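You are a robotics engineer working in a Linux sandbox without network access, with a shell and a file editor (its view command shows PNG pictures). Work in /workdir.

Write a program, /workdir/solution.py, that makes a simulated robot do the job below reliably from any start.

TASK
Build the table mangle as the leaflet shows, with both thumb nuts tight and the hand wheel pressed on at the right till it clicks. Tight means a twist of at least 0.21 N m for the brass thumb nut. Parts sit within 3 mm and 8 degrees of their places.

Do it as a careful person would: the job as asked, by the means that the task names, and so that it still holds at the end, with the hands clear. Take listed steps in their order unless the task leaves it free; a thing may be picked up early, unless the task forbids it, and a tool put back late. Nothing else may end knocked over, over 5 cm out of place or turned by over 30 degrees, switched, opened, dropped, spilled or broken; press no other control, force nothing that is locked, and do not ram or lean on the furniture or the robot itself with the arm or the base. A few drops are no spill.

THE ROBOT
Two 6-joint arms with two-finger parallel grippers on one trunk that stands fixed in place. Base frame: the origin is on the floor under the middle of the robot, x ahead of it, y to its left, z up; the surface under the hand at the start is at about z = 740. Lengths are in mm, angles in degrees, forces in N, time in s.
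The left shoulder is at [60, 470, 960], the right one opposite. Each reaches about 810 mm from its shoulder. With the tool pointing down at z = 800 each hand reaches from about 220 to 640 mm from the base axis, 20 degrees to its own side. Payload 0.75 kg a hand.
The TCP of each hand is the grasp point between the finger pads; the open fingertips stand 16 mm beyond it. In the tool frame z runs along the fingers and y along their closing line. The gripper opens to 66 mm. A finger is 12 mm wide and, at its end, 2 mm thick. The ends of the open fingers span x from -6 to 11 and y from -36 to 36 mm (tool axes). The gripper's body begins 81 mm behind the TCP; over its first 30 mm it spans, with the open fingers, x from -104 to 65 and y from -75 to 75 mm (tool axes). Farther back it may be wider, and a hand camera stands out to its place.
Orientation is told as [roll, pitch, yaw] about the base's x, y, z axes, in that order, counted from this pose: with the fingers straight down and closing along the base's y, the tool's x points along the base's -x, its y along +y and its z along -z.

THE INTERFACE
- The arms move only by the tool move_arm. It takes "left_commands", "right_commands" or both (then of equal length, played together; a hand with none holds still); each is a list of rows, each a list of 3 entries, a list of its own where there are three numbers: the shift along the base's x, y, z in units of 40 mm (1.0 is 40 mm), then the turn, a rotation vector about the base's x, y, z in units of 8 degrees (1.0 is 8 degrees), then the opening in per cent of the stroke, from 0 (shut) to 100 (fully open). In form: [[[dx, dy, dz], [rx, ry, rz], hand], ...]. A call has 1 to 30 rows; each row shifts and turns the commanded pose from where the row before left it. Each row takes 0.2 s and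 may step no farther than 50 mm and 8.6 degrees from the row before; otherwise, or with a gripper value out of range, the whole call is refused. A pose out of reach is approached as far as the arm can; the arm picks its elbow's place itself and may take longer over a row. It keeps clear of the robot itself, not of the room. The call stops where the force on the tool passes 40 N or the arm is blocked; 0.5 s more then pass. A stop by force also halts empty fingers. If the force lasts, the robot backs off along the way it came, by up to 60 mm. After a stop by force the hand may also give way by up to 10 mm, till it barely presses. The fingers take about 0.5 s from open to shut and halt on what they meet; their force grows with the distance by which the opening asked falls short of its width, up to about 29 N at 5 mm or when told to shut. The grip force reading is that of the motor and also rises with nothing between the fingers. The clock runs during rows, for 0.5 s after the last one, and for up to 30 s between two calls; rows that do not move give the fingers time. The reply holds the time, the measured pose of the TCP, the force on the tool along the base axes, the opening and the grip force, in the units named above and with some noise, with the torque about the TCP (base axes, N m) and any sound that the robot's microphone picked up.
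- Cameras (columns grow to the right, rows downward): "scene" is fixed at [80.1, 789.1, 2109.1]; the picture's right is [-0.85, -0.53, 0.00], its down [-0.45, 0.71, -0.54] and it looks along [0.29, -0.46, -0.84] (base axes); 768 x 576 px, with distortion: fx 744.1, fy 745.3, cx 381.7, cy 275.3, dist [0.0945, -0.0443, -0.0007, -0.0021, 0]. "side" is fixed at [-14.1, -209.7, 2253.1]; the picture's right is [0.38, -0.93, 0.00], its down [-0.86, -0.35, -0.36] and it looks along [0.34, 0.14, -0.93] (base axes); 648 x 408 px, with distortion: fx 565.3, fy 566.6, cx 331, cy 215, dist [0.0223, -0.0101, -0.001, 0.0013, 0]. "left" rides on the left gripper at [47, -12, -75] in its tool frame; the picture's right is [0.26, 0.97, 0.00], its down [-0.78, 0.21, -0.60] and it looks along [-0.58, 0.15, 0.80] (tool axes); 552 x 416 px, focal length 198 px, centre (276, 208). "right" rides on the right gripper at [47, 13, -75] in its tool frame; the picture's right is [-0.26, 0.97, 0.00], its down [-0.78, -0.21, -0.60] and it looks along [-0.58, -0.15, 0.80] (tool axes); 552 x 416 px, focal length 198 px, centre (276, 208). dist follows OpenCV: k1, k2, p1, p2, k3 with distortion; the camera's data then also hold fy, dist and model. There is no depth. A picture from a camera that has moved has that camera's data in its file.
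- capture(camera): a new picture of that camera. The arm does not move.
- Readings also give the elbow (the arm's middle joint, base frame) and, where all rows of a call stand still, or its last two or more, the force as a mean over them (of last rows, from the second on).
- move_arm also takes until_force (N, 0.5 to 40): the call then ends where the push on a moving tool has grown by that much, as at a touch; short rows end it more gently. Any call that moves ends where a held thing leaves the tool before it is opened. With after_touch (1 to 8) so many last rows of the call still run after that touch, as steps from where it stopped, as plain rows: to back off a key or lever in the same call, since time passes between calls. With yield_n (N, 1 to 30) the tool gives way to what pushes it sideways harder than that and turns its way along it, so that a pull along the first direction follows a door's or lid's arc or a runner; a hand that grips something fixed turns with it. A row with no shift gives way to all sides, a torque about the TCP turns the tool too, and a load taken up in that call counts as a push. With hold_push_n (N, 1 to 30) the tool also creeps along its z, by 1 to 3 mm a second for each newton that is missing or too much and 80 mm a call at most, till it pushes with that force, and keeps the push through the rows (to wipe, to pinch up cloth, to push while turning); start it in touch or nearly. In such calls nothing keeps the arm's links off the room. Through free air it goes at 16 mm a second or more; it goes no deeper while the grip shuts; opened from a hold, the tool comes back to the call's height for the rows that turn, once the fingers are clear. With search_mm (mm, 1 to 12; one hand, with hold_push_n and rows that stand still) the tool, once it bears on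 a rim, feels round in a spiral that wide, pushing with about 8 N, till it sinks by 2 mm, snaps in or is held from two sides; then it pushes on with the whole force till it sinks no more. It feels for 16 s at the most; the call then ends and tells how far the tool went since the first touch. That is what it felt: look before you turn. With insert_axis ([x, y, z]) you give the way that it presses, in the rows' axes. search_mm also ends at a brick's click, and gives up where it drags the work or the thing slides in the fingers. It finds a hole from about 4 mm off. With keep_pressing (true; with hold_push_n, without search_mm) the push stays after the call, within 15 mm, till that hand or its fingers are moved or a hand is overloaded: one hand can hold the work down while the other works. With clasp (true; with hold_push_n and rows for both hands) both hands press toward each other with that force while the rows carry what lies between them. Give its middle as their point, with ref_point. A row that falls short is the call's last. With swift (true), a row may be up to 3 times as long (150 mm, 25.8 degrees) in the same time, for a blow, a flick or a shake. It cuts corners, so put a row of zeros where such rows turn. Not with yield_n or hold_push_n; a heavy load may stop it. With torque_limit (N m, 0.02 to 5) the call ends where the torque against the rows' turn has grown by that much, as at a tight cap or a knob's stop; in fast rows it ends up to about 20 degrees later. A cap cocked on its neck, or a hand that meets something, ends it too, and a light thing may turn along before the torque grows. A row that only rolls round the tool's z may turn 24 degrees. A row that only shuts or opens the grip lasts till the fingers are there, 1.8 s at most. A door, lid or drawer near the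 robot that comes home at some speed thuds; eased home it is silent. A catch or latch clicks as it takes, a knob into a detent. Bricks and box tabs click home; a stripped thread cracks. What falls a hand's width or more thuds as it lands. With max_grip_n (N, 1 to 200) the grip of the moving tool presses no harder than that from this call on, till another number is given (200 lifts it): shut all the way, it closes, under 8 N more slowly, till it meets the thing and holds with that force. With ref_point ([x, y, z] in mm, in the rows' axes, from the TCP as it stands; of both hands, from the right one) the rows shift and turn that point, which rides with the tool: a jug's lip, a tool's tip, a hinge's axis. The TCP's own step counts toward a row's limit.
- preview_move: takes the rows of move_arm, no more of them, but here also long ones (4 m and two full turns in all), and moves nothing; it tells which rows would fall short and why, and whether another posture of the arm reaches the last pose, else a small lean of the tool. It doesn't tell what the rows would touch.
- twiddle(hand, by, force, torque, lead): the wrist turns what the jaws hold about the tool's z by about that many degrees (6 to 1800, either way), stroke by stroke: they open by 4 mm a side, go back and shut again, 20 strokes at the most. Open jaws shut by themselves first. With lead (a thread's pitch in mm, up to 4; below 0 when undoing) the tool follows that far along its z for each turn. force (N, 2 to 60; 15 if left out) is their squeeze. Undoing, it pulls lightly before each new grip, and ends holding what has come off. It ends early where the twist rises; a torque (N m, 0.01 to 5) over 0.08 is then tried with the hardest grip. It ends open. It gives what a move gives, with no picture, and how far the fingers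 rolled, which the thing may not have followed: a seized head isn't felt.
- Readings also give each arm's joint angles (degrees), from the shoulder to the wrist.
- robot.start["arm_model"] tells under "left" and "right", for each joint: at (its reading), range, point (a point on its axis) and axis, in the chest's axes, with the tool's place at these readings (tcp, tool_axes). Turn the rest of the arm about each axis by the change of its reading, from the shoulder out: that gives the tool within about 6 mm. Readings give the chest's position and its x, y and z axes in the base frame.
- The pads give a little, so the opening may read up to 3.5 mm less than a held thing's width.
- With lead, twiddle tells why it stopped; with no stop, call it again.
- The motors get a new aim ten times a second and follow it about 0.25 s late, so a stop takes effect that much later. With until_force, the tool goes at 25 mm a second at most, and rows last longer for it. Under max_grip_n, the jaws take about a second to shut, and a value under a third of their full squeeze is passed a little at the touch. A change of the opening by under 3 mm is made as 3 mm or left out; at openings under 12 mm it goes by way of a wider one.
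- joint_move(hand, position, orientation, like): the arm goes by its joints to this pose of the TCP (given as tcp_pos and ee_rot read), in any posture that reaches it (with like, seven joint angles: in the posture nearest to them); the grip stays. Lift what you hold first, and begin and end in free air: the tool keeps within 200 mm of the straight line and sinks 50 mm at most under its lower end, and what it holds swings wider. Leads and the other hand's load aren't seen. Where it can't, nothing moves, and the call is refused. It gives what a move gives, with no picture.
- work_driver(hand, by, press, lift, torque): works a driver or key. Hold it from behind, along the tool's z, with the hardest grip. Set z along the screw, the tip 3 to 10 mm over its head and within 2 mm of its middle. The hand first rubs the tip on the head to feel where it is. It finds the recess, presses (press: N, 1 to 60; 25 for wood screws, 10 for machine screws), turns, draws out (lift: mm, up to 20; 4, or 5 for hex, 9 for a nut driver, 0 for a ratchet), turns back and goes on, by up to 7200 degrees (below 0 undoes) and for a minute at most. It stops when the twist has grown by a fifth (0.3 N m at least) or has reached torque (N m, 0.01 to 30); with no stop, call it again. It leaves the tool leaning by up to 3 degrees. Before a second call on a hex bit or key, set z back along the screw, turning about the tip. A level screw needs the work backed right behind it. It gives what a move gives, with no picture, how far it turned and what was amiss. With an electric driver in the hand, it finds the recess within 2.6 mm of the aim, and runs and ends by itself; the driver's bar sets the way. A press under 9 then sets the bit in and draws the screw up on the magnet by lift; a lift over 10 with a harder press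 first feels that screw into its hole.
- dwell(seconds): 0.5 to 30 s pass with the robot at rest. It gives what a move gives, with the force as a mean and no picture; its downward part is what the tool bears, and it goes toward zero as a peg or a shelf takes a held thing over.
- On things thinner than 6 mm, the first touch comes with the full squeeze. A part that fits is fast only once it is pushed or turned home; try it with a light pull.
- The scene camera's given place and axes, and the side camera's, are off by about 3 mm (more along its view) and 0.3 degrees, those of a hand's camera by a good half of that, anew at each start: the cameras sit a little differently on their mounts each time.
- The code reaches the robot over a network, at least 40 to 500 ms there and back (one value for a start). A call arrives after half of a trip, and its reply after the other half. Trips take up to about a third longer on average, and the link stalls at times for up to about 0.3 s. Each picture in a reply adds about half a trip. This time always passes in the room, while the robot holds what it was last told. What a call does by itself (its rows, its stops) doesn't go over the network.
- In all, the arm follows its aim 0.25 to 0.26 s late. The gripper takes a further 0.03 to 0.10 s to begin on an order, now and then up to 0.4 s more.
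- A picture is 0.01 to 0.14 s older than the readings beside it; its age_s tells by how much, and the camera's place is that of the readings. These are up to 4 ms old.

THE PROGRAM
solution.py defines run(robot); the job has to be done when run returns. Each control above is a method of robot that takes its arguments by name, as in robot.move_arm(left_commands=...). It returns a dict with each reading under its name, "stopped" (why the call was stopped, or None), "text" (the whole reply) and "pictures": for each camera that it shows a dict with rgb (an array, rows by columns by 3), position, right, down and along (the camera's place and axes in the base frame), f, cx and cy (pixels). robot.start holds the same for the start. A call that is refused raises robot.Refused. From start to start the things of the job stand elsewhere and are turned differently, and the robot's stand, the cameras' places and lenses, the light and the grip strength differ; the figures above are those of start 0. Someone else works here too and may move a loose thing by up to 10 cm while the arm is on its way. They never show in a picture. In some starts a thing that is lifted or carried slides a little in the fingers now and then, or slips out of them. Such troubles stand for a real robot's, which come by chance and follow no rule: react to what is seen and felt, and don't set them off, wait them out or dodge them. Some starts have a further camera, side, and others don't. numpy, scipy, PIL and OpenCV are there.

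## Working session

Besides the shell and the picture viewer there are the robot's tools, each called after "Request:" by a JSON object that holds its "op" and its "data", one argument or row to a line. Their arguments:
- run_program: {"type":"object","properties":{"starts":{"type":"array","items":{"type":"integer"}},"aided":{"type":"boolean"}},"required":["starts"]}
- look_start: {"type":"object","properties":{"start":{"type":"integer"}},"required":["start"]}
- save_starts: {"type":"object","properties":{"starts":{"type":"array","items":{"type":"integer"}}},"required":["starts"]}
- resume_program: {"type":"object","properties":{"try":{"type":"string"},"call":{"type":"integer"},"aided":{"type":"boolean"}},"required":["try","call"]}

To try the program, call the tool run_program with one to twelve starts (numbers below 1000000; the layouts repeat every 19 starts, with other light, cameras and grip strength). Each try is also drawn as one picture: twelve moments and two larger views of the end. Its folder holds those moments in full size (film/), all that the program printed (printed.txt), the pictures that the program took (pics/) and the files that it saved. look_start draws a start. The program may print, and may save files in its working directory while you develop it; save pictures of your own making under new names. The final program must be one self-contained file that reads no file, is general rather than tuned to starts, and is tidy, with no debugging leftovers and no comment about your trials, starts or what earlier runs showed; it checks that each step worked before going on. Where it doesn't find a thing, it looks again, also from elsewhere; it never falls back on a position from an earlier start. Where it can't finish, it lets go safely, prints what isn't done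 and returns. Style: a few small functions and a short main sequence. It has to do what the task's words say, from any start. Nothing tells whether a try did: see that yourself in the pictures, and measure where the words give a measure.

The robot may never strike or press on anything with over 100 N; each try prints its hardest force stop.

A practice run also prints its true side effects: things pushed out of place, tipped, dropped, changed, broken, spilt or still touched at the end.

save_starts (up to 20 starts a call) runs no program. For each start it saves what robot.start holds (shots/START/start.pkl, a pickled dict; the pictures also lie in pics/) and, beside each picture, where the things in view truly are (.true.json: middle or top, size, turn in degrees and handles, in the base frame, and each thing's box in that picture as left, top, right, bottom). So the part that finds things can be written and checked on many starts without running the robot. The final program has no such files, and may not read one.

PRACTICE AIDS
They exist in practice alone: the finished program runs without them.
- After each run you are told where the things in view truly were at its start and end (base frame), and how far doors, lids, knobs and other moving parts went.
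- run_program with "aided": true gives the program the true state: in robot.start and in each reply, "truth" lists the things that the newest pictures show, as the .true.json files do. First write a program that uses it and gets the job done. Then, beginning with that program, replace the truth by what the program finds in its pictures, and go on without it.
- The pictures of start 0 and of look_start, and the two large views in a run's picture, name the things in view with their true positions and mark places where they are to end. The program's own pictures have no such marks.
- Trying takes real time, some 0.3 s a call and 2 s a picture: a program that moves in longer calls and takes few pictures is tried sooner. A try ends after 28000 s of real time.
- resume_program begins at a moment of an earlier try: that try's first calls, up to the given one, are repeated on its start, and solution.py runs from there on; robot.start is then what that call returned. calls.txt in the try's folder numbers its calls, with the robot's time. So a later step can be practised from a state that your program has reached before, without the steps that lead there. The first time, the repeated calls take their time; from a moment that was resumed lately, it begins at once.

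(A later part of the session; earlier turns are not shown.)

```bash
cd /workdir && cat src/a_geo.py src/b_kin.py src/c_shape.py src/d_models.py
```

```text
"""Builds the table mangle with two arms, guided by the hand cameras.

Lengths are in mm and angles in degrees; a pose is a 4 x 4 matrix in the base frame.
"""
import itertools

import cv2
import numpy as np
from numpy.linalg import inv, norm
from scipy.optimize import least_squares
from scipy.spatial import ConvexHull
from scipy.spatial.transform import Rotation


class Trouble(Exception):
    """A step did not work out."""


# ---------------------------------------------------------------- poses

X, Y, Z = 0, 1, 2


def turn(axis, degrees):
    """Rotation(s) about a coordinate axis."""
    a = np.radians(degrees)
    i, j = (axis + 1) % 3, (axis + 2) % 3
    T = np.tile(np.eye(4), np.shape(a) + (1, 1))
    T[..., i, i] = T[..., j, j] = np.cos(a)
    T[..., j, i], T[..., i, j] = np.sin(a), -np.sin(a)
    return T


def shift(x=0, y=0, z=0):
    T = np.eye(4)
    T[:3, 3] = x, y, z
    return T


def carry(T, points):
    """The points as seen from outside the pose(s) T."""
    return points @ np.swapaxes(T[..., :3, :3], -1, -2) + T[..., None, :3, 3]


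def pose_of(step):
    """Pose from a shift and a rotation vector."""
    T = shift(*step[:3])
    T[:3, :3] = Rotation.from_rotvec(step[3:], degrees=True).as_matrix()
    return T


def step_between(A, B):
    """Shift and rotation vector, in base axes, that lead from pose(s) A to B."""
    spin = Rotation.from_matrix(B[..., :3, :3] @ np.swapaxes(A[..., :3, :3], -1, -2))
    return np.concatenate([B[..., :3, 3] - A[..., :3, 3], spin.as_rotvec(degrees=True)], -1)


def stepped(T, step):
    """Pose T after a shift and a turn about its own origin, both in base axes."""
    return shift(*T[:3, 3]) @ pose_of(step) @ shift(*-T[:3, 3]) @ T


def unit(v):
    return v / np.maximum(norm(v, axis=-1, keepdims=True), 1e-9)
# ---------------------------------------------------------------- kinematics

SIDE = {'left': -1, 'right': 1}
UPPER_ARM, FOREARM, HAND_LENGTH = (60, 0, 300), 300, 199.7


def shoulder(hand):
    return np.array([60, -470 * SIDE[hand], 960.0])


def links(hand, q):
    """Poses of upper arm, forearm, wrist and tool for joint angles q."""
    s, q = SIDE[hand], np.moveaxis(np.asarray(q, float), -1, 0)
    upper = shift(*shoulder(hand)) @ turn(Z, s * q[0]) @ turn(Y, q[1])
    fore = upper @ shift(*UPPER_ARM) @ turn(Y, q[2])
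    wrist = fore @ shift(z=FOREARM) @ turn(Z, s * q[3]) @ turn(Y, q[4])
    return upper, fore, wrist, wrist @ turn(Z, s * q[5]) @ shift(z=HAND_LENGTH)


def forward(hand, q):
    return links(hand, q)[3]


def inverse(hand, T, bend):
    """Joint angles for tool pose(s) T, the wrist bent by the sign of bend; NaN if out of reach."""
    s, a, b = SIDE[hand], norm(UPPER_ARM), FOREARM
    w = T[..., :3, 3] - HAND_LENGTH * T[..., :3, 2] - shoulder(hand)
    d, crook = norm(w, axis=-1), np.arctan2(UPPER_ARM[0], UPPER_ARM[2])
    with np.errstate(invalid='ignore'):
        elbow = np.arccos((d * d - a * a - b * b) / (2 * a * b)) + crook
        lift = np.arccos(w[..., 2] / d) - np.arccos((d * d + a * a - b * b) / (2 * a * d)) - crook
    waist = np.arctan2(w[..., 1], w[..., 0])
    M = turn(Y, -np.degrees(lift + elbow)) @ turn(Z, -np.degrees(waist)) @ T
    k = np.where(np.asarray(bend) < 0, -1, 1)
    return np.degrees(np.stack([s * waist, lift, elbow,
                                s * np.arctan2(k * M[..., 1, 2], k * M[..., 0, 2]),
                                k * np.arccos(np.clip(M[..., 2, 2], -1, 1)),
                                s * np.arctan2(k * M[..., 2, 1], -k * M[..., 2, 0])], -1))


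def jacobian(hand, q):
    """Tool step per degree of each joint (6 x 6)."""
    return step_between(forward(hand, q), forward(hand, q + 0.01 * np.eye(6))).T / 0.01


def leeway(q):
    """Degrees left to the nearest joint limit or singular posture; negative if there are none."""
    q = np.moveaxis(q, -1, 0)
    room = [110 - abs(q[0]), 68 - q[1], q[1] + 60, q[2] - 18, 160 - q[2], 168 - abs(q[3]),
            abs(q[4]) - 10, 116 - q[4], q[4] + 98, 168 - abs(q[5])]
    return np.nan_to_num(np.min(room, axis=0), nan=-99)
# ---------------------------------------------------------------- shapes


def box(x0, x1, y0, y1, z0, z1):
    return np.array(list(itertools.product((x0, x1), (y0, y1), (z0, z1))), float)


def rod(radius, z0, z1, x=0, y=0, tip=None, sides=20):
    """Upright cylinder, or cone that narrows to the radius tip."""
    a = np.linspace(0, 2 * np.pi, sides, endpoint=False)
    ring = np.c_[np.cos(a), np.sin(a), 0 * a] * (1 + 3.3 / sides ** 2)
    return np.vstack([ring * radius + [x, y, z0], ring * (tip or radius) + [x, y, z1]])


def axle(radius, y0, y1, tip=None):
    return rod(radius, y0, y1, tip=tip)[:, [0, 2, 1]]


def mirrored(points, axis):
    return [points, points * np.where(np.arange(3) == axis, -1, 1)]


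class Shape:
    """Convex solids, each with a colour. A 'hole' only adds its rim to the outline."""

    def __init__(self, **colours):
        solids = [(ConvexHull(p), colour) for colour, group in colours.items() for p in group]
        edges = [(*edge, colour) for hull, colour in solids for edge in self.edges_of(hull)]
        self.points, self.along, self.face_a, self.face_b, self.edge_colour = map(np.array, zip(*edges))
        self.hulls, names = zip(*[s for s in solids if s[1] != 'hole'])
        self.colours = np.array(names + ('',))
        planes = [np.unique(hull.equations.round(4), axis=0) for hull in self.hulls]
        self.planes = np.array([np.resize(p, (max(map(len, planes)), 4)) for p in planes])
        self.plane_counts = [len(p) for p in planes]
        self.low = np.array([hull.min_bound for hull in self.hulls])
        self.high = np.array([hull.max_bound for hull in self.hulls])
        self.corners = box(*np.c_[self.low.min(0), self.high.max(0)].ravel())
        self.middle = self.corners.mean(0)
        self.radius = norm(self.corners[0] - self.middle)
        self.skins = {}

    @staticmethod
    def edges_of(hull):
        """Samples along the edges: place, direction and the normals of both faces."""
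        normals, spacing = hull.equations[:, :3], np.clip(hull.area ** 0.5 / 25, 2, 4)
        for f, (corners, neighbours) in enumerate(zip(hull.simplices, hull.neighbors)):
            for k, g in enumerate(neighbours):
                if g > f and normals[f] @ normals[g] < 0.9999:
                    a, b = hull.points[np.delete(corners, k)]
                    count = max(1, round(norm(b - a) / spacing))
                    for t in (np.arange(count) + 0.5) / count:
                        yield a + t * (b - a), unit(b - a), normals[f], normals[g]

    def skin(self, spacing):
        """Points all over the surface."""
        if spacing not in self.skins:
            cloud = [hull.points for hull in self.hulls] + [self.points[self.edge_colour != 'hole']]
            for a, b, c in (hull.points[t] for hull in self.hulls for t in hull.simplices):
                u, v = np.meshgrid(*[np.linspace(0, 1, int(1.5 * norm(e - a) / spacing) + 2) for e in (b, c)])
                cloud.append(a + np.outer(u[u + v <= 1], b - a) + np.outer(v[u + v <= 1], c - a))
            cloud = np.vstack(cloud)
            self.skins[spacing] = cloud[np.unique(cloud // spacing, axis=0, return_index=True)[1]]
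        return self.skins[spacing]

    def gap(self, points, far):
        """Distance of the points from the shape, up to far; negative inside."""
        gap = np.full(len(points), float(far))
        near = np.flatnonzero(((points > self.corners[0] - far) & (points < self.corners[-1] + far)).all(1))
        for planes, count, low, high in zip(self.planes, self.plane_counts, self.low, self.high):
            i = near[((points[near] > low - far) & (points[near] < high + far)).all(1)]
            if len(i):
                gap[i] = np.minimum(gap[i], (points[i] @ planes[:count, :3].T + planes[:count, 3]).max(1))
        return gap

    def cast(self, eye, rays):
        """Where the rays first meet the shape: multiple of the ray, colour and normal."""
        rays = np.where(abs(rays) < 1e-9, 1e-9, rays)
        a, b = (self.low - eye) / rays[:, None], (self.high - eye) / rays[:, None]
        ray, solid = np.nonzero(np.maximum(np.minimum(a, b).max(2), 0) < np.maximum(a, b).min(2))
        planes = self.planes[solid]
        slope = np.einsum('npk,nk->np', planes[..., :3], rays[ray]) + 1e-12
        t = -(planes[..., :3] @ eye + planes[..., 3]) / slope
        entries = np.where(slope < 0, t, -np.inf)
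        entry = entries.max(1, initial=-np.inf)
        hit = np.flatnonzero((entry > 0) & (entry < np.where(slope > 0, t, np.inf).min(1, initial=np.inf)))
        hit = hit[np.argsort(-entry[hit])]
        depth, which, normal = np.full(len(rays), np.inf), np.full(len(rays), -1), np.zeros_like(rays)
        depth[ray[hit]], which[ray[hit]] = entry[hit], solid[hit]
        normal[ray[hit]] = planes[hit, entries[hit].argmax(1), :3]
        return depth, self.colours[which], normal


class Body:
    """A shape at a pose."""

    def __init__(self, shape, pose=None):
        self.shape, self.pose = shape, pose

    def middle(self):
        return carry(self.pose, self.shape.middle[None])[0]

    def cast(self, eye, rays):
        return self.shape.cast(carry(inv(self.pose), eye[None])[0], rays @ self.pose[:3, :3])


def gaps(shape, poses, bodies, spacing=5, far=20):
    """Least distance, up to far, between the shape at each of the poses and the bodies."""
    least = np.full(len(poses), float(far))
    for body in bodies:
        T = inv(body.pose) @ poses
        corners = carry(T, shape.corners)
        near = np.flatnonzero(((corners.max(1) > body.shape.corners[0] - far)
                               & (corners.min(1) < body.shape.corners[-1] + far)).all(1))
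        if len(near):
            points = carry(T[near], shape.skin(spacing)).reshape(-1, 3)
            least[near] = np.minimum(least[near], body.shape.gap(points, far).reshape(len(near), -1).min(1))
    return least
# ---------------------------------------------------------------- the robot and the things

# A finger's y counts outward from its pad.
FINGER = Shape(hand=[np.vstack([box(-2.5, 8, 0, 2.5, 16, 16), box(-6, 11.5, 1, 8, 0, 0),
                                box(-22, 19, 4.5, 23, -40, -40)]),
                     box(-25, 22, 5, 27, -74, -40), axle(13, 5, 26) + [18, 0, -52]])
PALM = {hand: Shape(hand=[box(-26, 26, -76, 76, -105, -73), box(-39, 39, -45, 45, -140, -73),
                          box(38, 66, 12 * s - 12, 12 * s + 12, -96, -72),
                          box(-113, -39, -28, 28, -140, -95), box(-38, 38, -38, 38, -235, -140)])
        for hand, s in SIDE.items()}
UPPER_LINK = Shape(hand=[box(-45, 45, -50, 50, -40, 340), box(0, 100, -50, 50, 260, 340)])
FORE_LINK = Shape(hand=[box(-38, 38, -42, 42, -40, 320)])
PLATFORM = Body(Shape(hand=[box(-300, 185, -700, 700, 0, 840)]), np.eye(4))
TABLE = Shape(table=[box(-272, 450, -700, 700, -100, 0)])


def finger_poses(tool, width):
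    out = np.eye(4) + np.multiply.outer(width / 2, shift(y=1) - np.eye(4))
    return [tool @ out, tool @ np.diag([1., -1, 1, 1]) @ out]


def both_ways(points):
    return [piece for half in mirrored(points, X) for piece in mirrored(half, Y)]


def wall(a, b, inner_a, inner_b, height):
    return np.array([[*corner, z] for corner in (a, b, inner_a, inner_b) for z in (0, height)])


# The frame's origin lies on the table, midway between the slots; y runs along the rollers.
# Each part has the frame's axes as it sits in the mangle, but for the wheel, whose axis is z.
FRAME = Shape(green=[box(-69.5, 48.6, -124.5, 124.5, 2, 10), *mirrored(box(-26, 26, 87.6, 102.6, 10, 49), Y),
                     *mirrored(box(-63.2, -26, 87.6, 102.6, 10, 66), Y), *both_ways(box(13, 26, 87.6, 102.6, 49, 166))],
              steel=[*mirrored(rod(3.4, 66, 83, -52, 95, 2.5), Y),
                     rod(2.3, 166, 190.3, -19.5, 95), rod(2.3, 166, 190.3, 19.5, -95)])
LEAFLET = Shape(white=[carry(turn(Y, 33), box(0, 3, -214, 214, 0, 317))])
LEAFLET_ZONE = Shape(white=[np.vstack([box(95, 450, -620, 50, 0, 0), box(260, 450, -620, 50, 280, 280)])])
REST = Shape(wood=[box(-74, 74, -70, 70, 0, 8), *both_ways(box(17, 27, 52, 68, 8, 15)),
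                   *both_ways(box(57.5, 67.5, 52, 68, 8, 15))])
PAN = Shape(tin=[box(-26, 26, -81, 81, 0, 2), *mirrored(box(27.5, 28.7, -78, 78, 0, 23.5), X),
                 *mirrored(box(-23, 23, 82.8, 84, 0, 23.5), Y),
                 *both_ways(wall((28.7, 78), (27, 82.3), (27.5, 78), (26.2, 81.5), 23.5)),
                 *both_ways(wall((23, 84), (27, 82.3), (23, 82.8), (26.2, 81.5), 23.5))])
BEARING = Shape(wood=[box(-12, 12, -9.1, 9.1, 0, 14.7), *mirrored(box(-18, 18, 9.1, 12.5, 0, 14.7), Y),
                      *mirrored(box(6, 12, -9.1, 9.1, 14.7, 26.8), X), *both_ways(box(6, 18, 9.1, 12.5, 14.7, 26.8))])
GREY_ROLLER = Shape(grey=[axle(20, -75, 75)], steel=[axle(4, -141, 111), *mirrored(axle(12.3, 75, 81, 4), Y)])
CREAM_ROLLER = Shape(brass=[*mirrored(axle(11.8, 75, 103), Y), *mirrored(axle(16.9, 75, 82), Y),
                            *mirrored(axle(16.9, 82, 85.8, 11.8), Y)], cream=[axle(20, -75.2, 75.2)])
BLOCK = Shape(black=[box(-12, 12, -9.2, 9.2, 0, 18.8), *mirrored(box(-18, 18, 9.2, 12.5, 5.4, 18.8), Y)],
              steel=[rod(3.65, 18.8, 25.5), rod(3.65, 25.5, 28.8, tip=2.6)])
BUFFER = Shape(red=[rod(10.8, 0, 24)], hole=[rod(4.3, 0, 24)])
BAR = Shape(green=[box(-28, 28, -112, 112, 0, 7.7), box(-7, 7, -45, 45, 7.7, 25.5)],
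            hole=[rod(3.4, 0, 7.7, -19.5, 95), rod(3.4, 0, 7.7, 19.5, -95)])
NUT = Shape(brass=[rod(7.5, 0, 6.2), rod(13.1, 6.2, 17)], hole=[rod(2.8, 0, 17)])
BOARD = Shape(wood=[box(-20.8, 20.8, -110, 110, 0, 11.5)], hole=mirrored(rod(4.35, 0, 11.5, 0, 95), Y))
RIM = np.vstack([carry(turn(Z, a), box(37, 46.3, 0, 0, 0, 9.5)) for a in (0, 22.5)])
WHEEL = Shape(red=[rod(11.7, 0, 33.5), *carry(turn(Z, np.arange(16) * 22.5), RIM),
                   *carry(turn(Z, np.arange(4) * 90), box(11, 37.5, -2.7, 2.7, 1.9, 6.8))],
              wood=[rod(5.3, 9.5, 32, 40.7)])
```

```bash
cd /workdir && cat src/e_vision.py src/f_arm.py
```

```text
# ---------------------------------------------------------------- seeing

# Colours beside the table's: centre and spread of log(R/G), log(B/G) and log(G).
COLOURS = {'green': ((-0.52, -0.16, -1.0), (0.22, 0.2, 1.0)),
           'red': ((1.1, -0.13, -1.7), (0.5, 0.35, 1.5)),
           'wood': ((0.37, -0.46, -1.1), (0.19, 0.24, 1.3)),
           'brass': ((0.36, -1.22, -0.8), (0.38, 0.4, 1.3)),
           'black': ((-0.02, 0.1, -1.8), (0.15, 0.18, 0.75)),
           'grey': ((-0.05, 0.13, -0.9), (0.1, 0.09, 0.55)),
           'tin': ((0.0, 0.14, -0.6), (0.14, 0.08, 0.8))}


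def sample(image, pixels):
    """Interpolated values at an array of pixel rows."""
    return cv2.remap(image, pixels.astype(np.float32), None, cv2.INTER_LINEAR, borderMode=cv2.BORDER_REPLICATE)


class Camera:
    """A hand camera at a pose of the tool, with the fingers before it."""

    def __init__(self, arm, tool):
        self.focal, self.centre, self.in_tool, self.width = arm.focal, arm.centre, arm.camera_in_tool(), arm.width
        self.pose = tool @ self.in_tool

    def tool(self):
        return self.pose @ inv(self.in_tool)

    def eye(self):
        return self.pose[:3, 3]

    def pixels(self, points):
        local = carry(inv(self.pose), points)
        return self.focal * local[..., :2] / np.maximum(local[..., 2:], 1e-3) + self.centre

    def rays(self, pixels):
        """Rays of unit depth through the pixels."""
        return np.c_[(pixels - self.centre) / self.focal, np.ones(len(pixels))] @ self.pose[:3, :3].T

    def shows(self, points, others=()):
        """Which points lie in the picture, hidden neither by the hand nor by other bodies."""
        pixels = self.pixels(points)
        seen = (pixels > 4).all(1) & (pixels < 2 * self.centre - [5, 28]).all(1)
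        for body in [Body(FINGER, T) for T in finger_poses(self.tool(), self.width)] + list(others):
            i = np.flatnonzero(seen)
            rays, to = points[i] - self.eye(), body.middle() - self.eye()
            i = i[norm(np.cross(unit(rays), to), axis=1) < body.shape.radius]
            if len(i):
                seen[i] = body.cast(self.eye(), points[i] - self.eye())[0] > 0.995
        return seen


def camera_pose(picture):
    T = shift(*picture['position'])
    T[:3, :3] = Rotation.from_matrix(np.transpose([picture[k] for k in ('right', 'down', 'along')])).as_matrix()
    return T


class View(Camera):
    """A picture of a hand camera."""

    def __init__(self, arm, picture):
        super().__init__(arm, arm.tool())
        self.hand, self.q, self.rgb = arm.hand, arm.q, np.float32(picture['rgb'])
        self.as_read = inv(forward(self.hand, self.q)) @ camera_pose(picture)
        self.pose = self.pose_with(arm.errors)
        self.tones, self.shares = None, {}

    def pose_with(self, errors):
        """The camera's pose, given the arm's errors: those of the joints, the camera's mount and the base."""
        return shift(*errors[12:]) @ forward(self.hand, self.q + errors[:6]) @ self.as_read @ pose_of(errors[6:12])

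    def balance(self, table, usual):
        """Takes the table's colour in this picture as the measure for all colours."""
        spots = carry(table, np.array(list(itertools.product(range(-220, 160, 8), range(-450, 450, 8), [0]))))
        logs = np.log(cv2.GaussianBlur(self.rgb, (0, 0), 0.6) + 6)
        tones = np.dstack([logs[..., 0] - logs[..., 1], logs[..., 2] - logs[..., 1], logs[..., 1]])
        found = sample(tones, np.vstack([self.pixels(spots[self.shows(spots)]), self.centre])[None])[0]
        found = found[found[:, 2] > np.percentile(found[:, 2], 90) - 0.4]
        level = np.median(found, axis=0) if len(found) > 100 else np.zeros(3)
        if usual is not None:
            level = np.r_[usual[:2], level[2] if abs(level - usual)[:2].max() < 0.05 and len(found) > 100 else usual[2]]
        self.tones = np.float32(tones - level)
        return level

    def share(self, colour):
        """How much each pixel looks like the colour, from 0 to 1."""
        if colour not in self.shares:
            centre, spread = np.float32(COLOURS[colour])
            self.shares[colour] = 1 / (1 + (((self.tones - centre) / spread) ** 2).sum(2) ** 3 / 8)
        return self.shares[colour]


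def outline(view, body, others, reach):
    """Edge samples that the view should show: model points, pixels, outward normals, inner colours."""
    shape, eye = body.shape, view.eye()
    sight = carry(inv(body.pose), eye[None]) - shape.points
    a, b = (sight * shape.face_a).sum(1) > 0, (sight * shape.face_b).sum(1) > 0
    i = np.flatnonzero((a != b) | (a & b & ((shape.face_a * shape.face_b).sum(1) < 0.85)))
    points = carry(body.pose, shape.points[i])
    depth = (points - eye) @ view.pose[:3, 2]
    keep = (depth > 20) & (body.cast(eye, points - eye)[0] > 1 - 0.4 / norm(points - eye, axis=1))
    i, points, depth = i[keep], points[keep], depth[keep, None]
    pixels = view.pixels(points)
    normals = unit(view.pixels(points + shape.along[i] @ body.pose[:3, :3].T * 0.1) - pixels)[:, ::-1] * [1, -1]
    (t1, c1, n1), (t2, c2, n2) = (body.cast(eye, view.rays(pixels + s * normals)) for s in (1.2, -1.2))
    jump = abs(np.minimum(t1, 999) - np.minimum(t2, 999)) > 0.07 * depth[:, 0]
    keep = (c1 != c2) | jump | ((c1 != '') & ((n1 * n2).sum(1) < 0.85)) | (shape.edge_colour[i] == 'hole')
    normals[t1 < t2] *= -1
    inner = np.where(c1 == c2, '', np.where(t1 < t2, c1, c2))
    for s in (-min(reach, 3) - 1, 0, 2):
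        keep[keep] = view.shows((eye + depth * view.rays(pixels + s * normals))[keep], others)
    return shape.points[i[keep]], pixels[keep], normals[keep], inner[keep]


def find_edges(view, pixels, normals, inner, reach):
    """Distance along each normal to the edge in the picture, and whether there is one.

    Far-reaching searches go by the colour inside, near ones by any change."""
    steps = np.arange(-reach - 1, reach + 1.01, 0.5)
    lines = pixels[:, None] + steps[:, None] * normals[:, None]
    profile = np.sqrt(sample(view.rgb, lines))
    strength = norm(profile[:, 2:] - profile[:, :-2], axis=2)
    if reach > 3:
        strength[inner == ''] = 0
        for colour in set(inner) & set(COLOURS):
            share = sample(view.share(colour), lines[inner == colour])
            strength[inner == colour] = 4 * (share[:, :-2] - share[:, 2:])
    steps = steps[1:-1]
    best = np.clip((strength * np.exp(-0.5 * (steps / reach) ** 2)).argmax(1), 1, len(steps) - 2)
    a, b, c = (strength[np.arange(len(best)), best + k] for k in (-1, 0, 1))
    offset = steps[best] + 0.25 * np.clip((a - c) / np.minimum(a - 2 * b + c, -1e-6), -2, 2)
    return offset, (b >= a) & (b >= c) & (b > 0.4)


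class Fit:
    """Moves a body so that its edges meet those in the views.

    doubt tells how far it may be off in shift and turn, along the axes of the pose pivot."""

    def __init__(self, body, views, others, doubt, reaches=(3, 2, 2), pivot=None):
        self.pivot = body.pose @ shift(*body.shape.middle) if pivot is None else pivot
        self.body, self.step = Body(body.shape, body.pose), np.zeros(6)
        self.prior = self.weight = np.diag(1 / np.maximum(doubt, 1e-3) ** 2)
        self.expected, self.score = 0, 0
        for reach in reaches:
            matches = [m for m in (self.match(view, others, reach) for view in views) if m]
            for _ in range(3):
                self.improve(matches, reach)
                self.body.pose = self.pivot @ pose_of(self.step) @ inv(self.pivot) @ body.pose
            self.expected = sum(m[4] for m in matches)
            self.met = sum((abs(self.misses(*m[:4])) < 1).sum() for m in matches)
            self.score = self.met / (self.expected + 10)
        self.pose = self.body.pose

    def match(self, view, others, reach):
        points, pixels, normals, inner = outline(view, self.body, others, reach)
        if len(points) > 5:
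            offset, found = find_edges(view, pixels, normals, inner, reach)
            return view, points[found], normals[found], (pixels + offset[:, None] * normals)[found], len(points)

    def misses(self, view, points, normals, targets):
        return ((targets - view.pixels(carry(self.body.pose, points))) * normals).sum(1)

    def improve(self, matches, reach):
        """One robust Gauss-Newton step."""
        self.weight, pull = self.prior.copy(), -self.prior @ self.step
        for view, points, normals, targets, count in matches:
            miss, world = self.misses(view, points, normals, targets), carry(self.body.pose, points)
            local = carry(inv(view.pose), world)
            slope = np.c_[normals, -(normals * local[:, :2]).sum(1) / local[:, 2]] * view.focal / local[:, 2:]
            slope = slope @ view.pose[:3, :3].T @ self.pivot[:3, :3]
            J = np.c_[slope, np.radians(np.cross(carry(inv(self.pivot), world) - self.step[:3], slope))]
            w = 1 / (1 + (miss / (0.3 * reach)) ** 2) / (0.3 * reach) ** 2 / max(1, count / 40)
            self.weight += J.T @ (J * w[:, None])
            pull += J.T @ (miss * w)
        self.step = self.step + np.linalg.solve(self.weight, pull)


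def plan_view(shape, rest):
    """Points on top of the resting shape that have its main colour, and points around it."""
    body, corners = Body(shape, rest), carry(rest, shape.corners)
    low, high = corners.min(0), corners.max(0)
    spacing, margin = np.prod((high - low)[:2]) ** 0.5 / 8, 0.3 * high[2] + 2
    axes = [np.arange(a - margin - spacing, b + margin + 2 * spacing, spacing) for a, b in zip(low[:2], high[:2])]
    grid = np.array(list(itertools.product(*[a - a.mean() + m for a, m in zip(axes, (low + high) / 2)], [0])))
    eye = np.array([0, 0, 1e5])
    depth, colour, _ = body.cast(eye, grid - eye)
    distance = norm(grid[:, None] - grid[colour != ''], axis=2).min(1)
    inside = colour == shape.colours[0]
    ring = grid[(distance > margin + spacing / 2) & (distance <= margin + 1.5 * spacing)]
    return eye + depth[inside, None] * (grid[inside] - eye), ring + [0, 0, high[2] / 2]


def spot(view, shape, rest, area, others):
    """Poses on the table at which the resting shape would cover its colour best, with that measure."""
    share, (inside, ring) = view.share(shape.colours[0]), plan_view(shape, rest)
    anchor = inside[norm(inside - inside.mean(0), axis=1).argmin()]
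    places = area(max(3, shape.radius / 14)) + [0, 0, anchor[2]]
    places = places[sample(share, view.pixels(places)) > 0.4]
    places = places[view.shows(places, others)]
    for body in others:
        places = places[body.shape.gap(carry(inv(body.pose), places), 10) > 6]
    if not len(places):
        return []
    turns = turn(Z, np.arange(0, 360, 15 if shape.radius < 70 else 7.5)) @ shift(*-anchor)
    scores = np.array([sample(share, view.pixels(places[:, None] + carry(T, inside))).mean(1)
                       - sample(share, view.pixels(places[:, None] + carry(T, ring))).mean(1) for T in turns])
    found = []
    while len(found) < 3 and scores.max() > 0.25:
        k, i = np.unravel_index(scores.argmax(), scores.shape)
        found.append((scores[k, i], shift(*places[i]) @ turns[k] @ rest))
        scores[:, norm(places - places[i], axis=1) < shape.radius] = 0
    return found
# ---------------------------------------------------------------- moving one arm

STROKE = 66.0
DEAD_BAND = np.array([0.13, 0.87, 0.42, 0.15, 0.12, 0.15])
AIM_SCATTER = np.array([0.6, 0.6, 0.6, 0.08, 0.08, 0.08])
ROUGH, FINE = np.array([4, 4, 6, 2, 2, 2]), np.array([0.8, 0.8, 2, 1, 1, 1])


class Arm:
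    """One arm. Poses are true ones; joint angles are as the arm reads them.

    A joint only moves once its aim is a dead band ahead of it, so the arm keeps track of how
    far each joint is wound up and leads its aims by that much."""

    def __init__(self, robot, hand):
        self.robot, self.hand = robot, hand
        self.errors, self.opening, self.load = np.zeros(15), 100, None
        self.band, self.wound, self.wound_doubt = DEAD_BAND.copy(), np.zeros(6), np.ones(6)
        self.read(robot.start)
        picture = robot.start['pictures'][hand]
        self.focal, self.centre = picture['f'], np.array([picture['cx'], picture['cy']])
        self.mount = inv(forward(hand, self.q)) @ camera_pose(picture)
        self.table_tone = None

    def read(self, reply):
        q = np.delete(reply[self.hand + '_joint angles'], 2)
        J, miss = jacobian(self.hand, q)[:3], reply[self.hand + '_tcp_pos'] - forward(self.hand, q)[:3, 3]
        self.q = q + J.T @ np.linalg.solve(J @ J.T + 12 * np.eye(3), miss)
        self.width, self.reply = reply[self.hand + '_grip_width'], reply

    def tool(self, q=None):
        return shift(*self.errors[12:]) @ forward(self.hand, (self.q if q is None else q) + self.errors[:6])

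    def joints(self, tool, bend=None):
        bend = self.q[4] if bend is None else bend
        return inverse(self.hand, shift(*-self.errors[12:]) @ tool, bend) - self.errors[:6]

    def camera_in_tool(self):
        return self.mount @ pose_of(self.errors[6:12])

    def pieces(self, q, width):
        """Shapes of the arm, with their poses at joint angles q and the spacing to test them at."""
        upper, fore, _, tool = (shift(*self.errors[12:]) @ link for link in links(self.hand, q + self.errors[:6]))
        return [(UPPER_LINK, upper, 25), (FORE_LINK, fore, 12), *hand_pieces(self.hand, tool, width)]

    def bodies(self):
        return [Body(shape, pose) for shape, pose, _ in self.pieces(self.q, self.width)]

    def send(self, steps, **options):
        """Plays tool steps as rows; raises Trouble if the arm is stopped."""
        rows = []
        for step in steps:
            count = int(max(norm(step[:3]) / 48, norm(step[3:]) / 8.3)) + 1
            rows += [[(step[:3] / 40 / count).tolist(), (step[3:] / 8 / count).tolist(), self.opening]] * count
        for i in range(0, len(rows), 30):
            self.read(self.robot.move_arm(**{self.hand + '_commands': rows[i:i + 30]}, **options))
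            if self.reply['stopped']:
                self.wound_doubt += 1
                raise Trouble(f'the {self.hand} arm was stopped: {self.reply["stopped"]}')

    def drive(self, path, learn=True, **options):
        """Goes through the joint angles of the path, one row each."""
        scatter = np.minimum(np.linalg.pinv(jacobian(self.hand, path[-1])) ** 2 @ AIM_SCATTER ** 2, 0.5)
        aims, start, wound = [self.q + self.wound], self.q, np.clip(self.wound, -self.band, self.band)
        for before, q in zip([start, *path], path):
            asked = abs(q - before) > 0.3 * np.sqrt(scatter) / len(path)
            wound = np.where(asked, np.sign(q - before) * self.band, wound * 0.5 ** (1 / len(path)))
            aims.append(q + wound)
        poses = forward(self.hand, np.array(aims))
        self.wound_doubt += (0.02 * abs(path[-1] - start).max()) ** 2 + (0.1 * (wound - self.wound)) ** 2
        self.send(step_between(poses[:-1], poses[1:]), **options)
        self.wound = aims[-1] - self.q
        if learn:
            moved = self.q - start if len(path) == 1 else np.where(asked, wound, 0) / self.band
            stuck = np.where(asked, path[-1] - self.q + 0.5 * np.sign(wound) * np.sqrt(scatter + self.wound_doubt), 0)
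            gain = self.wound_doubt / (self.wound_doubt + scatter)
            slid = abs(moved) > 0.04
            self.wound -= gain * np.where(slid, self.wound - np.sign(moved) * self.band,
                                          stuck if len(path) == 1 else self.wound - wound)
            self.wound_doubt *= np.where(slid, 1 - gain, 1)

    def sweep(self, corners, pace=1.0):
        """Goes along straight lines in joint space, starting and ending gently."""
        path = []
        for a, b in zip([self.q, *corners], corners):
            tools = self.tool(np.linspace(a, b, 9))
            steps = step_between(tools[:-1], tools[1:])
            rows = max(norm(steps[:, :3], axis=1).max() / 5.2, norm(steps[:, 3:], axis=1).max() / 0.95,
                       abs(b - a).max() / 9)
            t = np.linspace(0, 1, int(rows * 1.15 / pace) + 3)[1:]
            path += list(a + np.outer(0.7 * t + 0.3 * t * t * (3 - 2 * t), b - a))
        self.drive(path)

    def line(self, start, goal, spacing):
        """Joint angles along the straight line between two tool poses."""
        step = step_between(start, goal)
        count = int(max(norm(step[:3]), 2 * norm(step[3:])) / spacing) + 1
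        return self.joints(np.array([stepped(start, step * (k + 1) / count) for k in range(count)]))

    def glide(self, goal, spacing=8, **options):
        """Goes straight to the tool pose, by about spacing mm a row."""
        path = self.line(self.tool(), goal, spacing)
        if np.isnan(path).any() or abs(np.diff([self.q, *path], axis=0)).max() > 45:
            raise Trouble(f'the {self.hand} arm cannot go straight there')
        self.drive(list(path), **options)

    def settle(self, goal, within=FINE, tries=7, point=np.eye(4), **options):
        """Corrects until the pose point, which rides with the tool, is where the goal puts it.

        Returns the step that is left."""
        for k in range(tries + 1):
            here = self.tool() @ point
            miss = step_between(here, goal @ point)
            if norm(miss / within) < 1 or k == tries:
                return miss
            J = step_between(here, self.tool(self.q + 0.01 * np.eye(6)) @ point).T / 0.01 / within[:, None]
            damping = np.diag([1, 3, 1, 1, 1, 1]) * 0.06 / within[3] ** 2
            self.drive([self.q + np.linalg.solve(J.T @ J + damping, J.T @ (miss / within))], **options)

    def set_fingers(self, width, **options):
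        self.opening = float(np.clip(100 * width / STROKE, 0, 100))
        self.send([np.zeros(6)] * 2, **options)

    def feel_friction(self):
        """Measures the dead bands by rocking all joints in free air."""
        start, ends, swing = self.q, [], np.array([1.5, 3.5, 3, 2, 2, 2])
        for a, b in itertools.pairwise([0, -1, 0, -1, 0, -1, 0]):
            poses = forward(self.hand, start + swing * np.linspace(a, b, 4)[:, None])
            self.send(step_between(poses[:-1], poses[1:]))
            ends.append(self.q)
        self.band = np.clip((swing - abs(np.diff(ends, axis=0)).mean(0)) / 2, DEAD_BAND / 2, DEAD_BAND * 4)
        self.wound = self.band.copy()


def hand_pieces(hand, tool, width):
    return [(PALM[hand], tool, 9), *[(FINGER, pose, 4) for pose in finger_poses(tool, width)]]
```

```bash
cd /workdir && cat src/g_parts.py src/h_cell.py src/i_plan.py
```

```text
# ---------------------------------------------------------------- how parts are held and where they go

PAD = 3  # the middle of the pads, along the tool's x


class Part(Body):
    """A loose part. Its turns are the rotations that leave it looking the same."""

    def __init__(self, name, shape, turns, *grips):
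        super().__init__(shape)
        self.name, self.turns, self.in_tool, self.seated = name, np.array(turns), None, False
        poses, widths, costs = map(np.array, zip(*itertools.chain(*grips)))
        free = hand_gap('left', poses, np.minimum(widths + 10, STROKE), [Body(shape, np.eye(4))], 5) > 2
        self.grips, self.widths, self.costs = poses[free], widths[free], costs[free]


def pinches(axis, width, spots, depths=((5, 0), (10, 0.5)), spins=(0,)):
    """Tool pose, width and cost of each way to pinch along the axis, at each spot (x, y, z, cost)."""
    facing = (turn(Z, -90), np.eye(4), turn(X, 90))[axis]
    return [(turn(Z, spin) @ shift(x, y, z) @ facing @ turn(Y, lean) @ turn(Z, roll) @ shift(-PAD, 0, -depth),
             width, cost + extra)
            for (x, y, z, cost), (depth, extra), spin in itertools.product(spots, depths, spins)
            for lean in np.arange(0, 360, 6) for roll in (0, 180)]


def along_y(x, z, places, cost=0):
    """Spots along a long part; they cost more away from its middle."""
    return [(x, y, z, cost + (y / 35) ** 2) for y in places]


def hand_gap(hand, tools, widths, bodies, far):
    """Least distance of the hand from the bodies, at each tool pose and opening."""
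    return np.min([gaps(shape, poses, bodies, spacing, far) for shape, poses, spacing in hand_pieces(hand, tools, widths)], axis=0)


def make_parts():
    half, upright, lying = turn(Z, [0, 180]), turn(Z, np.arange(0, 360, 10)), turn(Y, np.arange(0, 360, 5))
    middle = (-30, -15, 0, 15, 30)
    pairs = [part for _ in range(2) for part in (
        Part('bearing', BEARING, half, pinches(Y, 25, [(0, 0, 10, 0), (-9, 0, 13, 0.4), (-12, 0, 19, 0.9)])),
        Part('pressure block', BLOCK, half, pinches(Y, 25, [(0, 0, 12.5, 0), (-9, 0, 12.5, 0.5)])),
        Part('buffer', BUFFER, upright, pinches(Y, 21.6, [(0, 0, 14, 0), (0, 0, 19, 0.4)])),
        Part('thumb nut', NUT, upright, pinches(Y, 26, [(0, 0, 12, 0)])))]
    return [Part('cream roller', CREAM_ROLLER, [*lying, *(half[1] @ lying)], pinches(X, 40, along_y(0, 0, middle))),
            Part('grey roller', GREY_ROLLER, lying, pinches(X, 40, along_y(0, 0, middle))),
            Part('top bar', BAR, half, pinches(X, 14, along_y(0, 18, middle)), pinches(Z, 7.7, along_y(-18, 3.8, middle, 0.5))),
            Part('hand wheel', WHEEL, half[:1], pinches(Y, 23.4, [(0, 0, 24, 0)], spins=range(0, 360, 30))),
            Part('drip pan', PAN, half, pinches(X, 1.2, along_y(-28.1, 16, (-55, -35, -15, 0, 15, 35, 55))),
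                 pinches(X, 57.4, along_y(0, 15, (-55, -35, -15, 0, 15, 35, 55), 0.5))),
            Part('feed board', BOARD, half, pinches(X, 41.6, along_y(0, 8, (-45, -25, 0, 25, 45)), ((11, 0),)),
                 pinches(Z, 11.5, along_y(-8, 5.8, (-45, -25, 0, 25, 45)))),
            *pairs]


def way_down(seat, gate, above, short=0):
    """Poses of a part that is lowered to its seat: clear of it, about to enter, and where it is let go."""
    return [shift(z=height) @ seat for height in (above, gate, short)]


def pan_ways():
    """From the front; with its far side raised, the hand needs less reach."""
    tipped = [(a / 12, shift(-29, 0, 10) @ turn(Y, -a) @ shift(29)) for a in (0, 8, 16, 24)]
    return [(cost, [shift(-105, 0, 45) @ T, shift(z=12) @ T, T]) for cost, T in tipped]


def slide_ways(side, floor, shorts):
    """Down between the posts; where the arm cannot follow all the way, the part slides the rest."""
    return [(short / 12 + abs(yaw) / 2, way_down(shift(0, 95 * side, floor) @ turn(Z, yaw), 168.5 - floor, 184 - floor, short))
            for short in shorts for yaw in (0, -2.5, 2.5)]


def buffer_ways(block):
    return [(short / 4, way_down(block @ shift(z=19), 12, 45, short)) for short in (0, 4)]


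def roller_ways(height, gate):
    return [(abs(roll) / 30, [shift(z=218) @ turn(Y, roll), shift(z=gate) @ turn(Y, roll * (gate > 150)), shift(z=height)])
            for roll in (0, -20, 20)]


def bar_ways():
    return [(abs(a) / 6, way_down(shift(z=166 + 0.5 * abs(a)) @ turn(Y, a), 27, 42)) for a in (0, -5, 5, -10, 10)]


def nut_ways(side):
    return [(0, way_down(shift(-19.5 * side, 95 * side, 186), 6.5, 25))]


def board_ways():
    tipped = [(a / 6 + short / 8, shift(-52, 0, 66 + 0.2 * a) @ turn(Y, a), short) for a in (0, 4, 8) for short in (0, 4, 8)]
    return [(cost, [shift(-20, 0, 38) @ T, shift(z=19) @ T, shift(z=short) @ T]) for cost, T, short in tipped]


def wheel_ways(roller):
    tip = roller @ shift(y=-141) @ turn(X, 90)
    return [(0, [tip @ shift(z=out) @ turn(Z, spin) for out in (25, 3, -25)]) for spin in range(0, 360, 15)]
# ---------------------------------------------------------------- the work cell

PARKED = np.array([0, -10, 75, 0, 100, 0.0])
ERROR_DOUBT = np.array([1, 0.7, 0.7, 2.5, 1.5, 4, 1.2, 1.2, 2.2, 0.15, 0.15, 0.15, 2.2, 2.2, 1.5])
SIGHT_DOUBT = np.array([0.5, 0.5, 0.5, 0.15, 0.15, 0.15])


class Cell:
    """Both arms and what is known of the things around them."""

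    def __init__(self, robot):
        self.robot, self.random = robot, np.random.default_rng(0)
        self.arms = {hand: Arm(robot, hand) for hand in SIDE}
        self.frame, self.table, self.leaflet, self.rest = Body(FRAME), Body(TABLE), Body(LEAFLET), Body(REST)
        self.parts, self.sightings, self.unseen = [], [], []

    def other(self, arm):
        return self.arms['left' if arm.hand == 'right' else 'right']

    def things(self, *without):
        """The bodies on the table whose place is known."""
        for arm in self.arms.values():
            if arm.load:
                arm.load.pose = arm.tool() @ arm.load.in_tool
        bodies = [self.frame, self.leaflet, self.rest, *self.parts]
        return [body for body in bodies if body.pose is not None and body not in without]

    def screens(self, arm, *without):
        """The bodies that may hide something from the arm's camera."""
        return self.things(*without) + self.other(arm).bodies()

    def room(self, arm, q, width=None, far=25):
        """Least distance of the arm and its load from all else, for each row of joint angles."""
        pieces = arm.pieces(q, arm.width if width is None else width)
        fixed = self.things(arm.load) + [self.table, PLATFORM] + self.unseen
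        others = self.other(arm).bodies()
        least = [gaps(shape, poses, fixed, spacing, far) for shape, poses, spacing in pieces]
        least += [gaps(shape, poses, others, 25, far + 15) - 15 for shape, poses, _ in pieces]
        if arm.load:
            carried = arm.tool(q) @ arm.load.in_tool
            least.append(gaps(arm.load.shape, carried, fixed + others, 5, far))
            least.append(gaps(arm.load.shape, inv(pieces[1][1]) @ carried, [Body(FORE_LINK, np.eye(4))], 12, far))
        return np.min(least, axis=0)

    def leg(self, arm, a, b, margin, end_margins):
        """Corners of a free way from joint angles a to b, or None. The wrist flips on its own."""
        corners = [b]
        if a[4] * b[4] < 0:
            flat, tilt = a + (b - a) * a[4] / (a[4] - b[4]), np.eye(6)[4] * 10 * np.sign(a[4])
            corners = [flat + tilt, flat - tilt, b]
        reach = [800, 800, 500, 250, 250, 120]
        q = np.vstack([np.linspace(u, v, int(norm(np.radians(v - u) * reach) / 14) + 2)
                       for u, v in zip([a, *corners], corners)])
        rise = 3.0 * np.arange(len(q))
        need = np.minimum(margin, np.minimum(end_margins[0] + rise, end_margins[1] + rise[::-1]))
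        free = all((self.room(arm, q[k::4], far=margin + 1) > need[k::4]).all() for k in range(min(4, len(q))))
        return corners if free else None

    def travel(self, arm, goal, margin=18):
        """Takes the arm to the joint angles on a way that is free."""
        ends = np.minimum(self.room(arm, np.array([arm.q, goal])) - 1.5, margin)
        way, outs, ins = self.leg(arm, arm.q, goal, margin, ends), [], []
        for k in range(60):
            if way:
                return arm.sweep(way, 0.7 if arm.load else 1.0)
            a, b = (self.raised(q, k) for q in (arm.q, goal))
            first, last = self.leg(arm, arm.q, a, margin, (ends[0], margin)), self.leg(arm, b, goal, margin, (margin, ends[1]))
            outs += [first] if first else []
            ins += [(b, last)] if last else []
            if outs and ins and (first or last):
                middle = self.leg(arm, outs[-1][-1], ins[-1][0], margin, (margin, margin))
                way = middle and outs[-1] + middle + ins[-1][1]
        raise Trouble(f'no free way for the {arm.hand} arm')

    def raised(self, q, k):
        """Joint angles above and behind q; farther off and more random as k grows."""
        lift = 6 + 3 * min(k, 8)
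        q = q + [0, -lift, 0.3 * lift, 0, 0, 0] + self.random.normal(size=6) * min(max(k - 2, 0), 15)
        q[4] = np.clip(q[4], -95, 115) if abs(q[4]) > 12 else np.copysign(12, q[4])
        return np.clip(q, [-100, -55, 20, -165, -95, -165], [100, 68, 150, 165, 115, 165])

    def park(self, arm):
        if abs(arm.q - PARKED).max() > 8:
            self.travel(arm, PARKED)

    def viewpoints(self, arm, target, distances, count=1500, steepest=85, flattest=25):
        """Joint angles at which the camera looks at the target point from about those distances."""
        u = self.random.uniform
        aim = turn(Z, u(0, 360, count)) @ turn(Y, 90 + u(flattest, steepest, count))
        aim[:, :3, 3] = target - aim[:, :3, 2] * u(*distances, (count, 1))
        cameras = aim @ turn(Z, u(0, 360, count)) @ turn(X, u(-25, -5, count))
        q = arm.joints(cameras @ inv(arm.camera_in_tool()), 1)
        return q[leeway(q) > 4]

    def go_look(self, arm, points, distances, cost=None, margin=25, without=(), **limits):
        """Moves the camera to where it sees most of the points, and takes a picture."""
        q = self.viewpoints(arm, points.mean(0), distances, **limits)
        costs = cost(q) if cost else norm((q - arm.q) * [1.5, 1.5, 1, 0.7, 0.7, 0.5], axis=1) / 400
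        order = np.argsort(costs)[:120]
        order = order[self.room(arm, q[order], far=margin + 1) > margin][:25]
        if not len(order):
            raise Trouble(f'no place for the {arm.hand} camera to look from')
        screens = self.screens(arm, *without)
        best = min(order, key=lambda i: costs[i] - Camera(arm, arm.tool(q[i])).shows(points, screens).mean())
        self.travel(arm, q[best], min(margin, 30))
        return self.look(arm)

    def look(self, arm, picture=None):
        view = View(arm, picture or self.robot.capture(camera=arm.hand)['pictures'][arm.hand])
        tone = view.balance(shift(590, 0, 740) if self.table.pose is None else self.table.pose, arm.table_tone)
        arm.table_tone = tone
        return view

    def register(self, view, doubt=2 * SIGHT_DOUBT, reaches=(3, 2, 2)):
        """Corrects the view's pose by the frame's edges in it."""
        screens = self.screens(self.arms[view.hand], self.frame)
        fit = Fit(self.frame, [view], screens, doubt, reaches, pivot=view.pose)
        view.pose = self.frame.pose @ inv(fit.pose) @ view.pose
        return fit

    def calibrate(self):
        """Finds the arms' errors and the frame's pose that best explain all sightings of the frame."""
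        def misses(x):
            frame = shift(*x[:3]) @ turn(Z, x[3])
            errors = dict(zip(self.arms, x[4:].reshape(2, -1)))
            out = [root @ step_between(np.eye(4), seen @ inv(frame) @ view.pose_with(errors[view.hand]))
                   for view, seen, root in self.sightings]
            return np.concatenate([*out, [x[2] - 740], x[4:] / np.tile(ERROR_DOUBT, 2)])

        pose = self.frame.pose
        x = np.r_[pose[:3, 3], step_between(np.eye(4), pose)[5], np.ravel([a.errors for a in self.arms.values()])]
        x = least_squares(misses, x, loss='soft_l1', f_scale=2, max_nfev=6, x_scale='jac').x
        self.frame.pose = shift(*x[:3]) @ turn(Z, x[3])
        self.table.pose = self.frame.pose
        for arm, errors in zip(self.arms.values(), x[4:].reshape(2, -1)):
            arm.errors = errors

    def sight_frame(self, view, rough):
        """Adds a picture of the frame to the calibration, if the frame's edges fit it well."""
        reaches = (24, 24, 16, 12, 8, 6, 4, 3, 2, 2) if rough else (10, 6, 4, 3, 2, 2)
        fit = self.register(view, np.array([15, 15, 15, 4, 4, 4]) / (1 if rough else 3), reaches)
        if fit.score > 0.55 and fit.met > 80:
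            root = np.linalg.cholesky(inv(inv(fit.weight) + np.diag(SIGHT_DOUBT ** 2))).T
            self.sightings.append((view, inv(view.pose) @ self.frame.pose, root))
            self.calibrate()
        return fit

    def spot_frame(self, views):
        """First guess of the frame's pose: where its shape covers the most green."""
        places = np.array(list(itertools.product(range(450, 760, 10), range(-150, 300, 10), [740])))
        points = FRAME.skin(25)
        ring = carry(shift(-10), box(-90, 90, -155, 155, 0, 0))
        ring = np.vstack([np.linspace(ring[a], ring[b], 12) for a, b in ((0, 2), (2, 6), (6, 4), (4, 0))])
        green = sum(sign * sample(view.share('green'), view.pixels(places[:, None] + cloud)).mean(1)
                    for view in views for sign, cloud in ((1, points), (-1, ring)))
        self.frame.pose = self.table.pose = shift(*places[green.argmax()])
        return green.max() / len(views)

    def survey_frame(self, arm, count):
        """Looks at the frame in postures that differ as much as they can."""
        views, been = [], [arm.q]
        for k in range(count):
            def sameness(q):
                spread = norm((q[:, None] - np.array(been)) * [2, 1.5, 1, 0.8, 1, 0.5], axis=2)
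                return -np.minimum(spread.min(1), 110) / 150 + spread[:, -1] / 800
            known = sum(view.hand == arm.hand for view, _, _ in self.sightings)
            points = carry(self.frame.pose, FRAME.skin(25))
            views.append(self.go_look(arm, points, (230, 330) if known < 2 else (180, 300), sameness,
                                      margin=60 if known < 2 else 35, without=[self.frame]))
            self.sight_frame(views[-1], known < 3)
            been.append(arm.q)
        return views

    def overview(self, arm, y):
        """A picture of the table around y, from high above its near edge."""
        points = np.array(list(itertools.product(range(380, 760, 60), range(y - 150, y + 151, 50), [760])))

        def slant(q):
            eye = (arm.tool(q) @ arm.camera_in_tool())[:, :3, 3]
            return norm(eye[:, :2] - [420, y], axis=1) / 600 + norm(q - arm.q, axis=1) / 1200
        return self.go_look(arm, points, (370, 450), slant, flattest=50)

    def find_frame(self):
        """Finds the frame and learns from it how far the arms' readings are off."""
        self.table.pose = shift(590, 0, 740)
        self.unseen = [Body(Shape(any=[box(330, 900, -600, 700, 700, 950), box(720, 999, -600, 700, 700, 1050)]), np.eye(4))]
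        left, right = self.arms.values()
        for arm in (left, right):
            arm.feel_friction()
        self.park(right)
        views = []
        for y in (100, 0, 200, 300):
            views.append(self.overview(left, y))
            self.spot_frame(views)
            self.sight_frame(views[-1], True)
            if self.sightings:
                break
        else:
            raise Trouble('the frame was not found')
        self.unseen = [Body(shape, self.frame.pose) for shape in (Shape(any=[box(-260, 300, -600, 600, 0, 50)]), LEAFLET_ZONE)]
        views += self.survey_frame(left, 8)
        self.park(left)
        views += self.survey_frame(right, 8)
        return views
# ---------------------------------------------------------------- choosing arms and grips

BACK_OFF = 40


class Option:
    """An arm and a grip with which a part can go along a way and be let go at its end (or the reverse)."""

    def __init__(self, cost, arm, index, grip, width, way, bend):
        self.cost, self.arm, self.index, self.grip, self.width, self.way, self.bend = cost, arm, index, grip, width, way, bend


def options(arm, grips, widths, ways, obstacles, spare, most=900):
    """The best option for each grip that has one, by its index. spare is how much the fingers open."""
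    costs, poses = (np.array(column) for column in zip(*ways))
    poses = np.insert(poses, -1, (poses[:, -2] + poses[:, -1]) / 2, axis=1)
    g, w, bend = (a.ravel() for a in np.meshgrid(range(len(grips)), range(len(ways)), (1, -1), indexing='ij'))
    keep = leeway(arm.joints(poses[w, -1] @ grips[g], bend)) > 0
    g, w, bend = g[keep], w[keep], bend[keep]
    tools = poses[w] @ grips[g, None]
    tools = np.concatenate([tools, tools[:, -1:] @ [shift(z=-back) for back in (0, BACK_OFF / 2, BACK_OFF)]], 1)
    opening = np.minimum(widths[g, None] + spare * (np.arange(tools.shape[1]) >= poses.shape[1]), STROKE)
    q = arm.joints(tools, bend[:, None])
    cost = costs[w] + 5 / (np.maximum(leeway(q).min(1), 0) + 3)
    alive = np.flatnonzero((leeway(q).min(1) > 0) & (abs(np.diff(q, axis=1)).max((1, 2)) < 50))
    gap = np.full(len(g), 12.0)
    for spacing_factor in (6, 1):
        for k in range(tools.shape[1] - 1, -1, -1):
            for shape, at, spacing in arm.pieces(q[alive, k], opening[alive, k]):
                gap[alive] = np.minimum(gap[alive], gaps(shape, at, obstacles, spacing * spacing_factor, 12))
            alive = alive[gap[alive] > 1.5]
        order = alive[np.argsort((cost + 3 / np.maximum(gap, 1))[alive])]
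        rank = np.zeros(len(order), int)
        for index in set(g[order]):
            rank[g[order] == index] = np.arange((g[order] == index).sum())
        alive = order[rank < 2][:most]
    return {g[i]: Option(cost[i] + 3 / gap[i], arm, g[i], grips[g[i]], widths[g[i]], np.delete(poses[w[i]], -2, 0), bend[i])
            for i in alive[::-1]}
```

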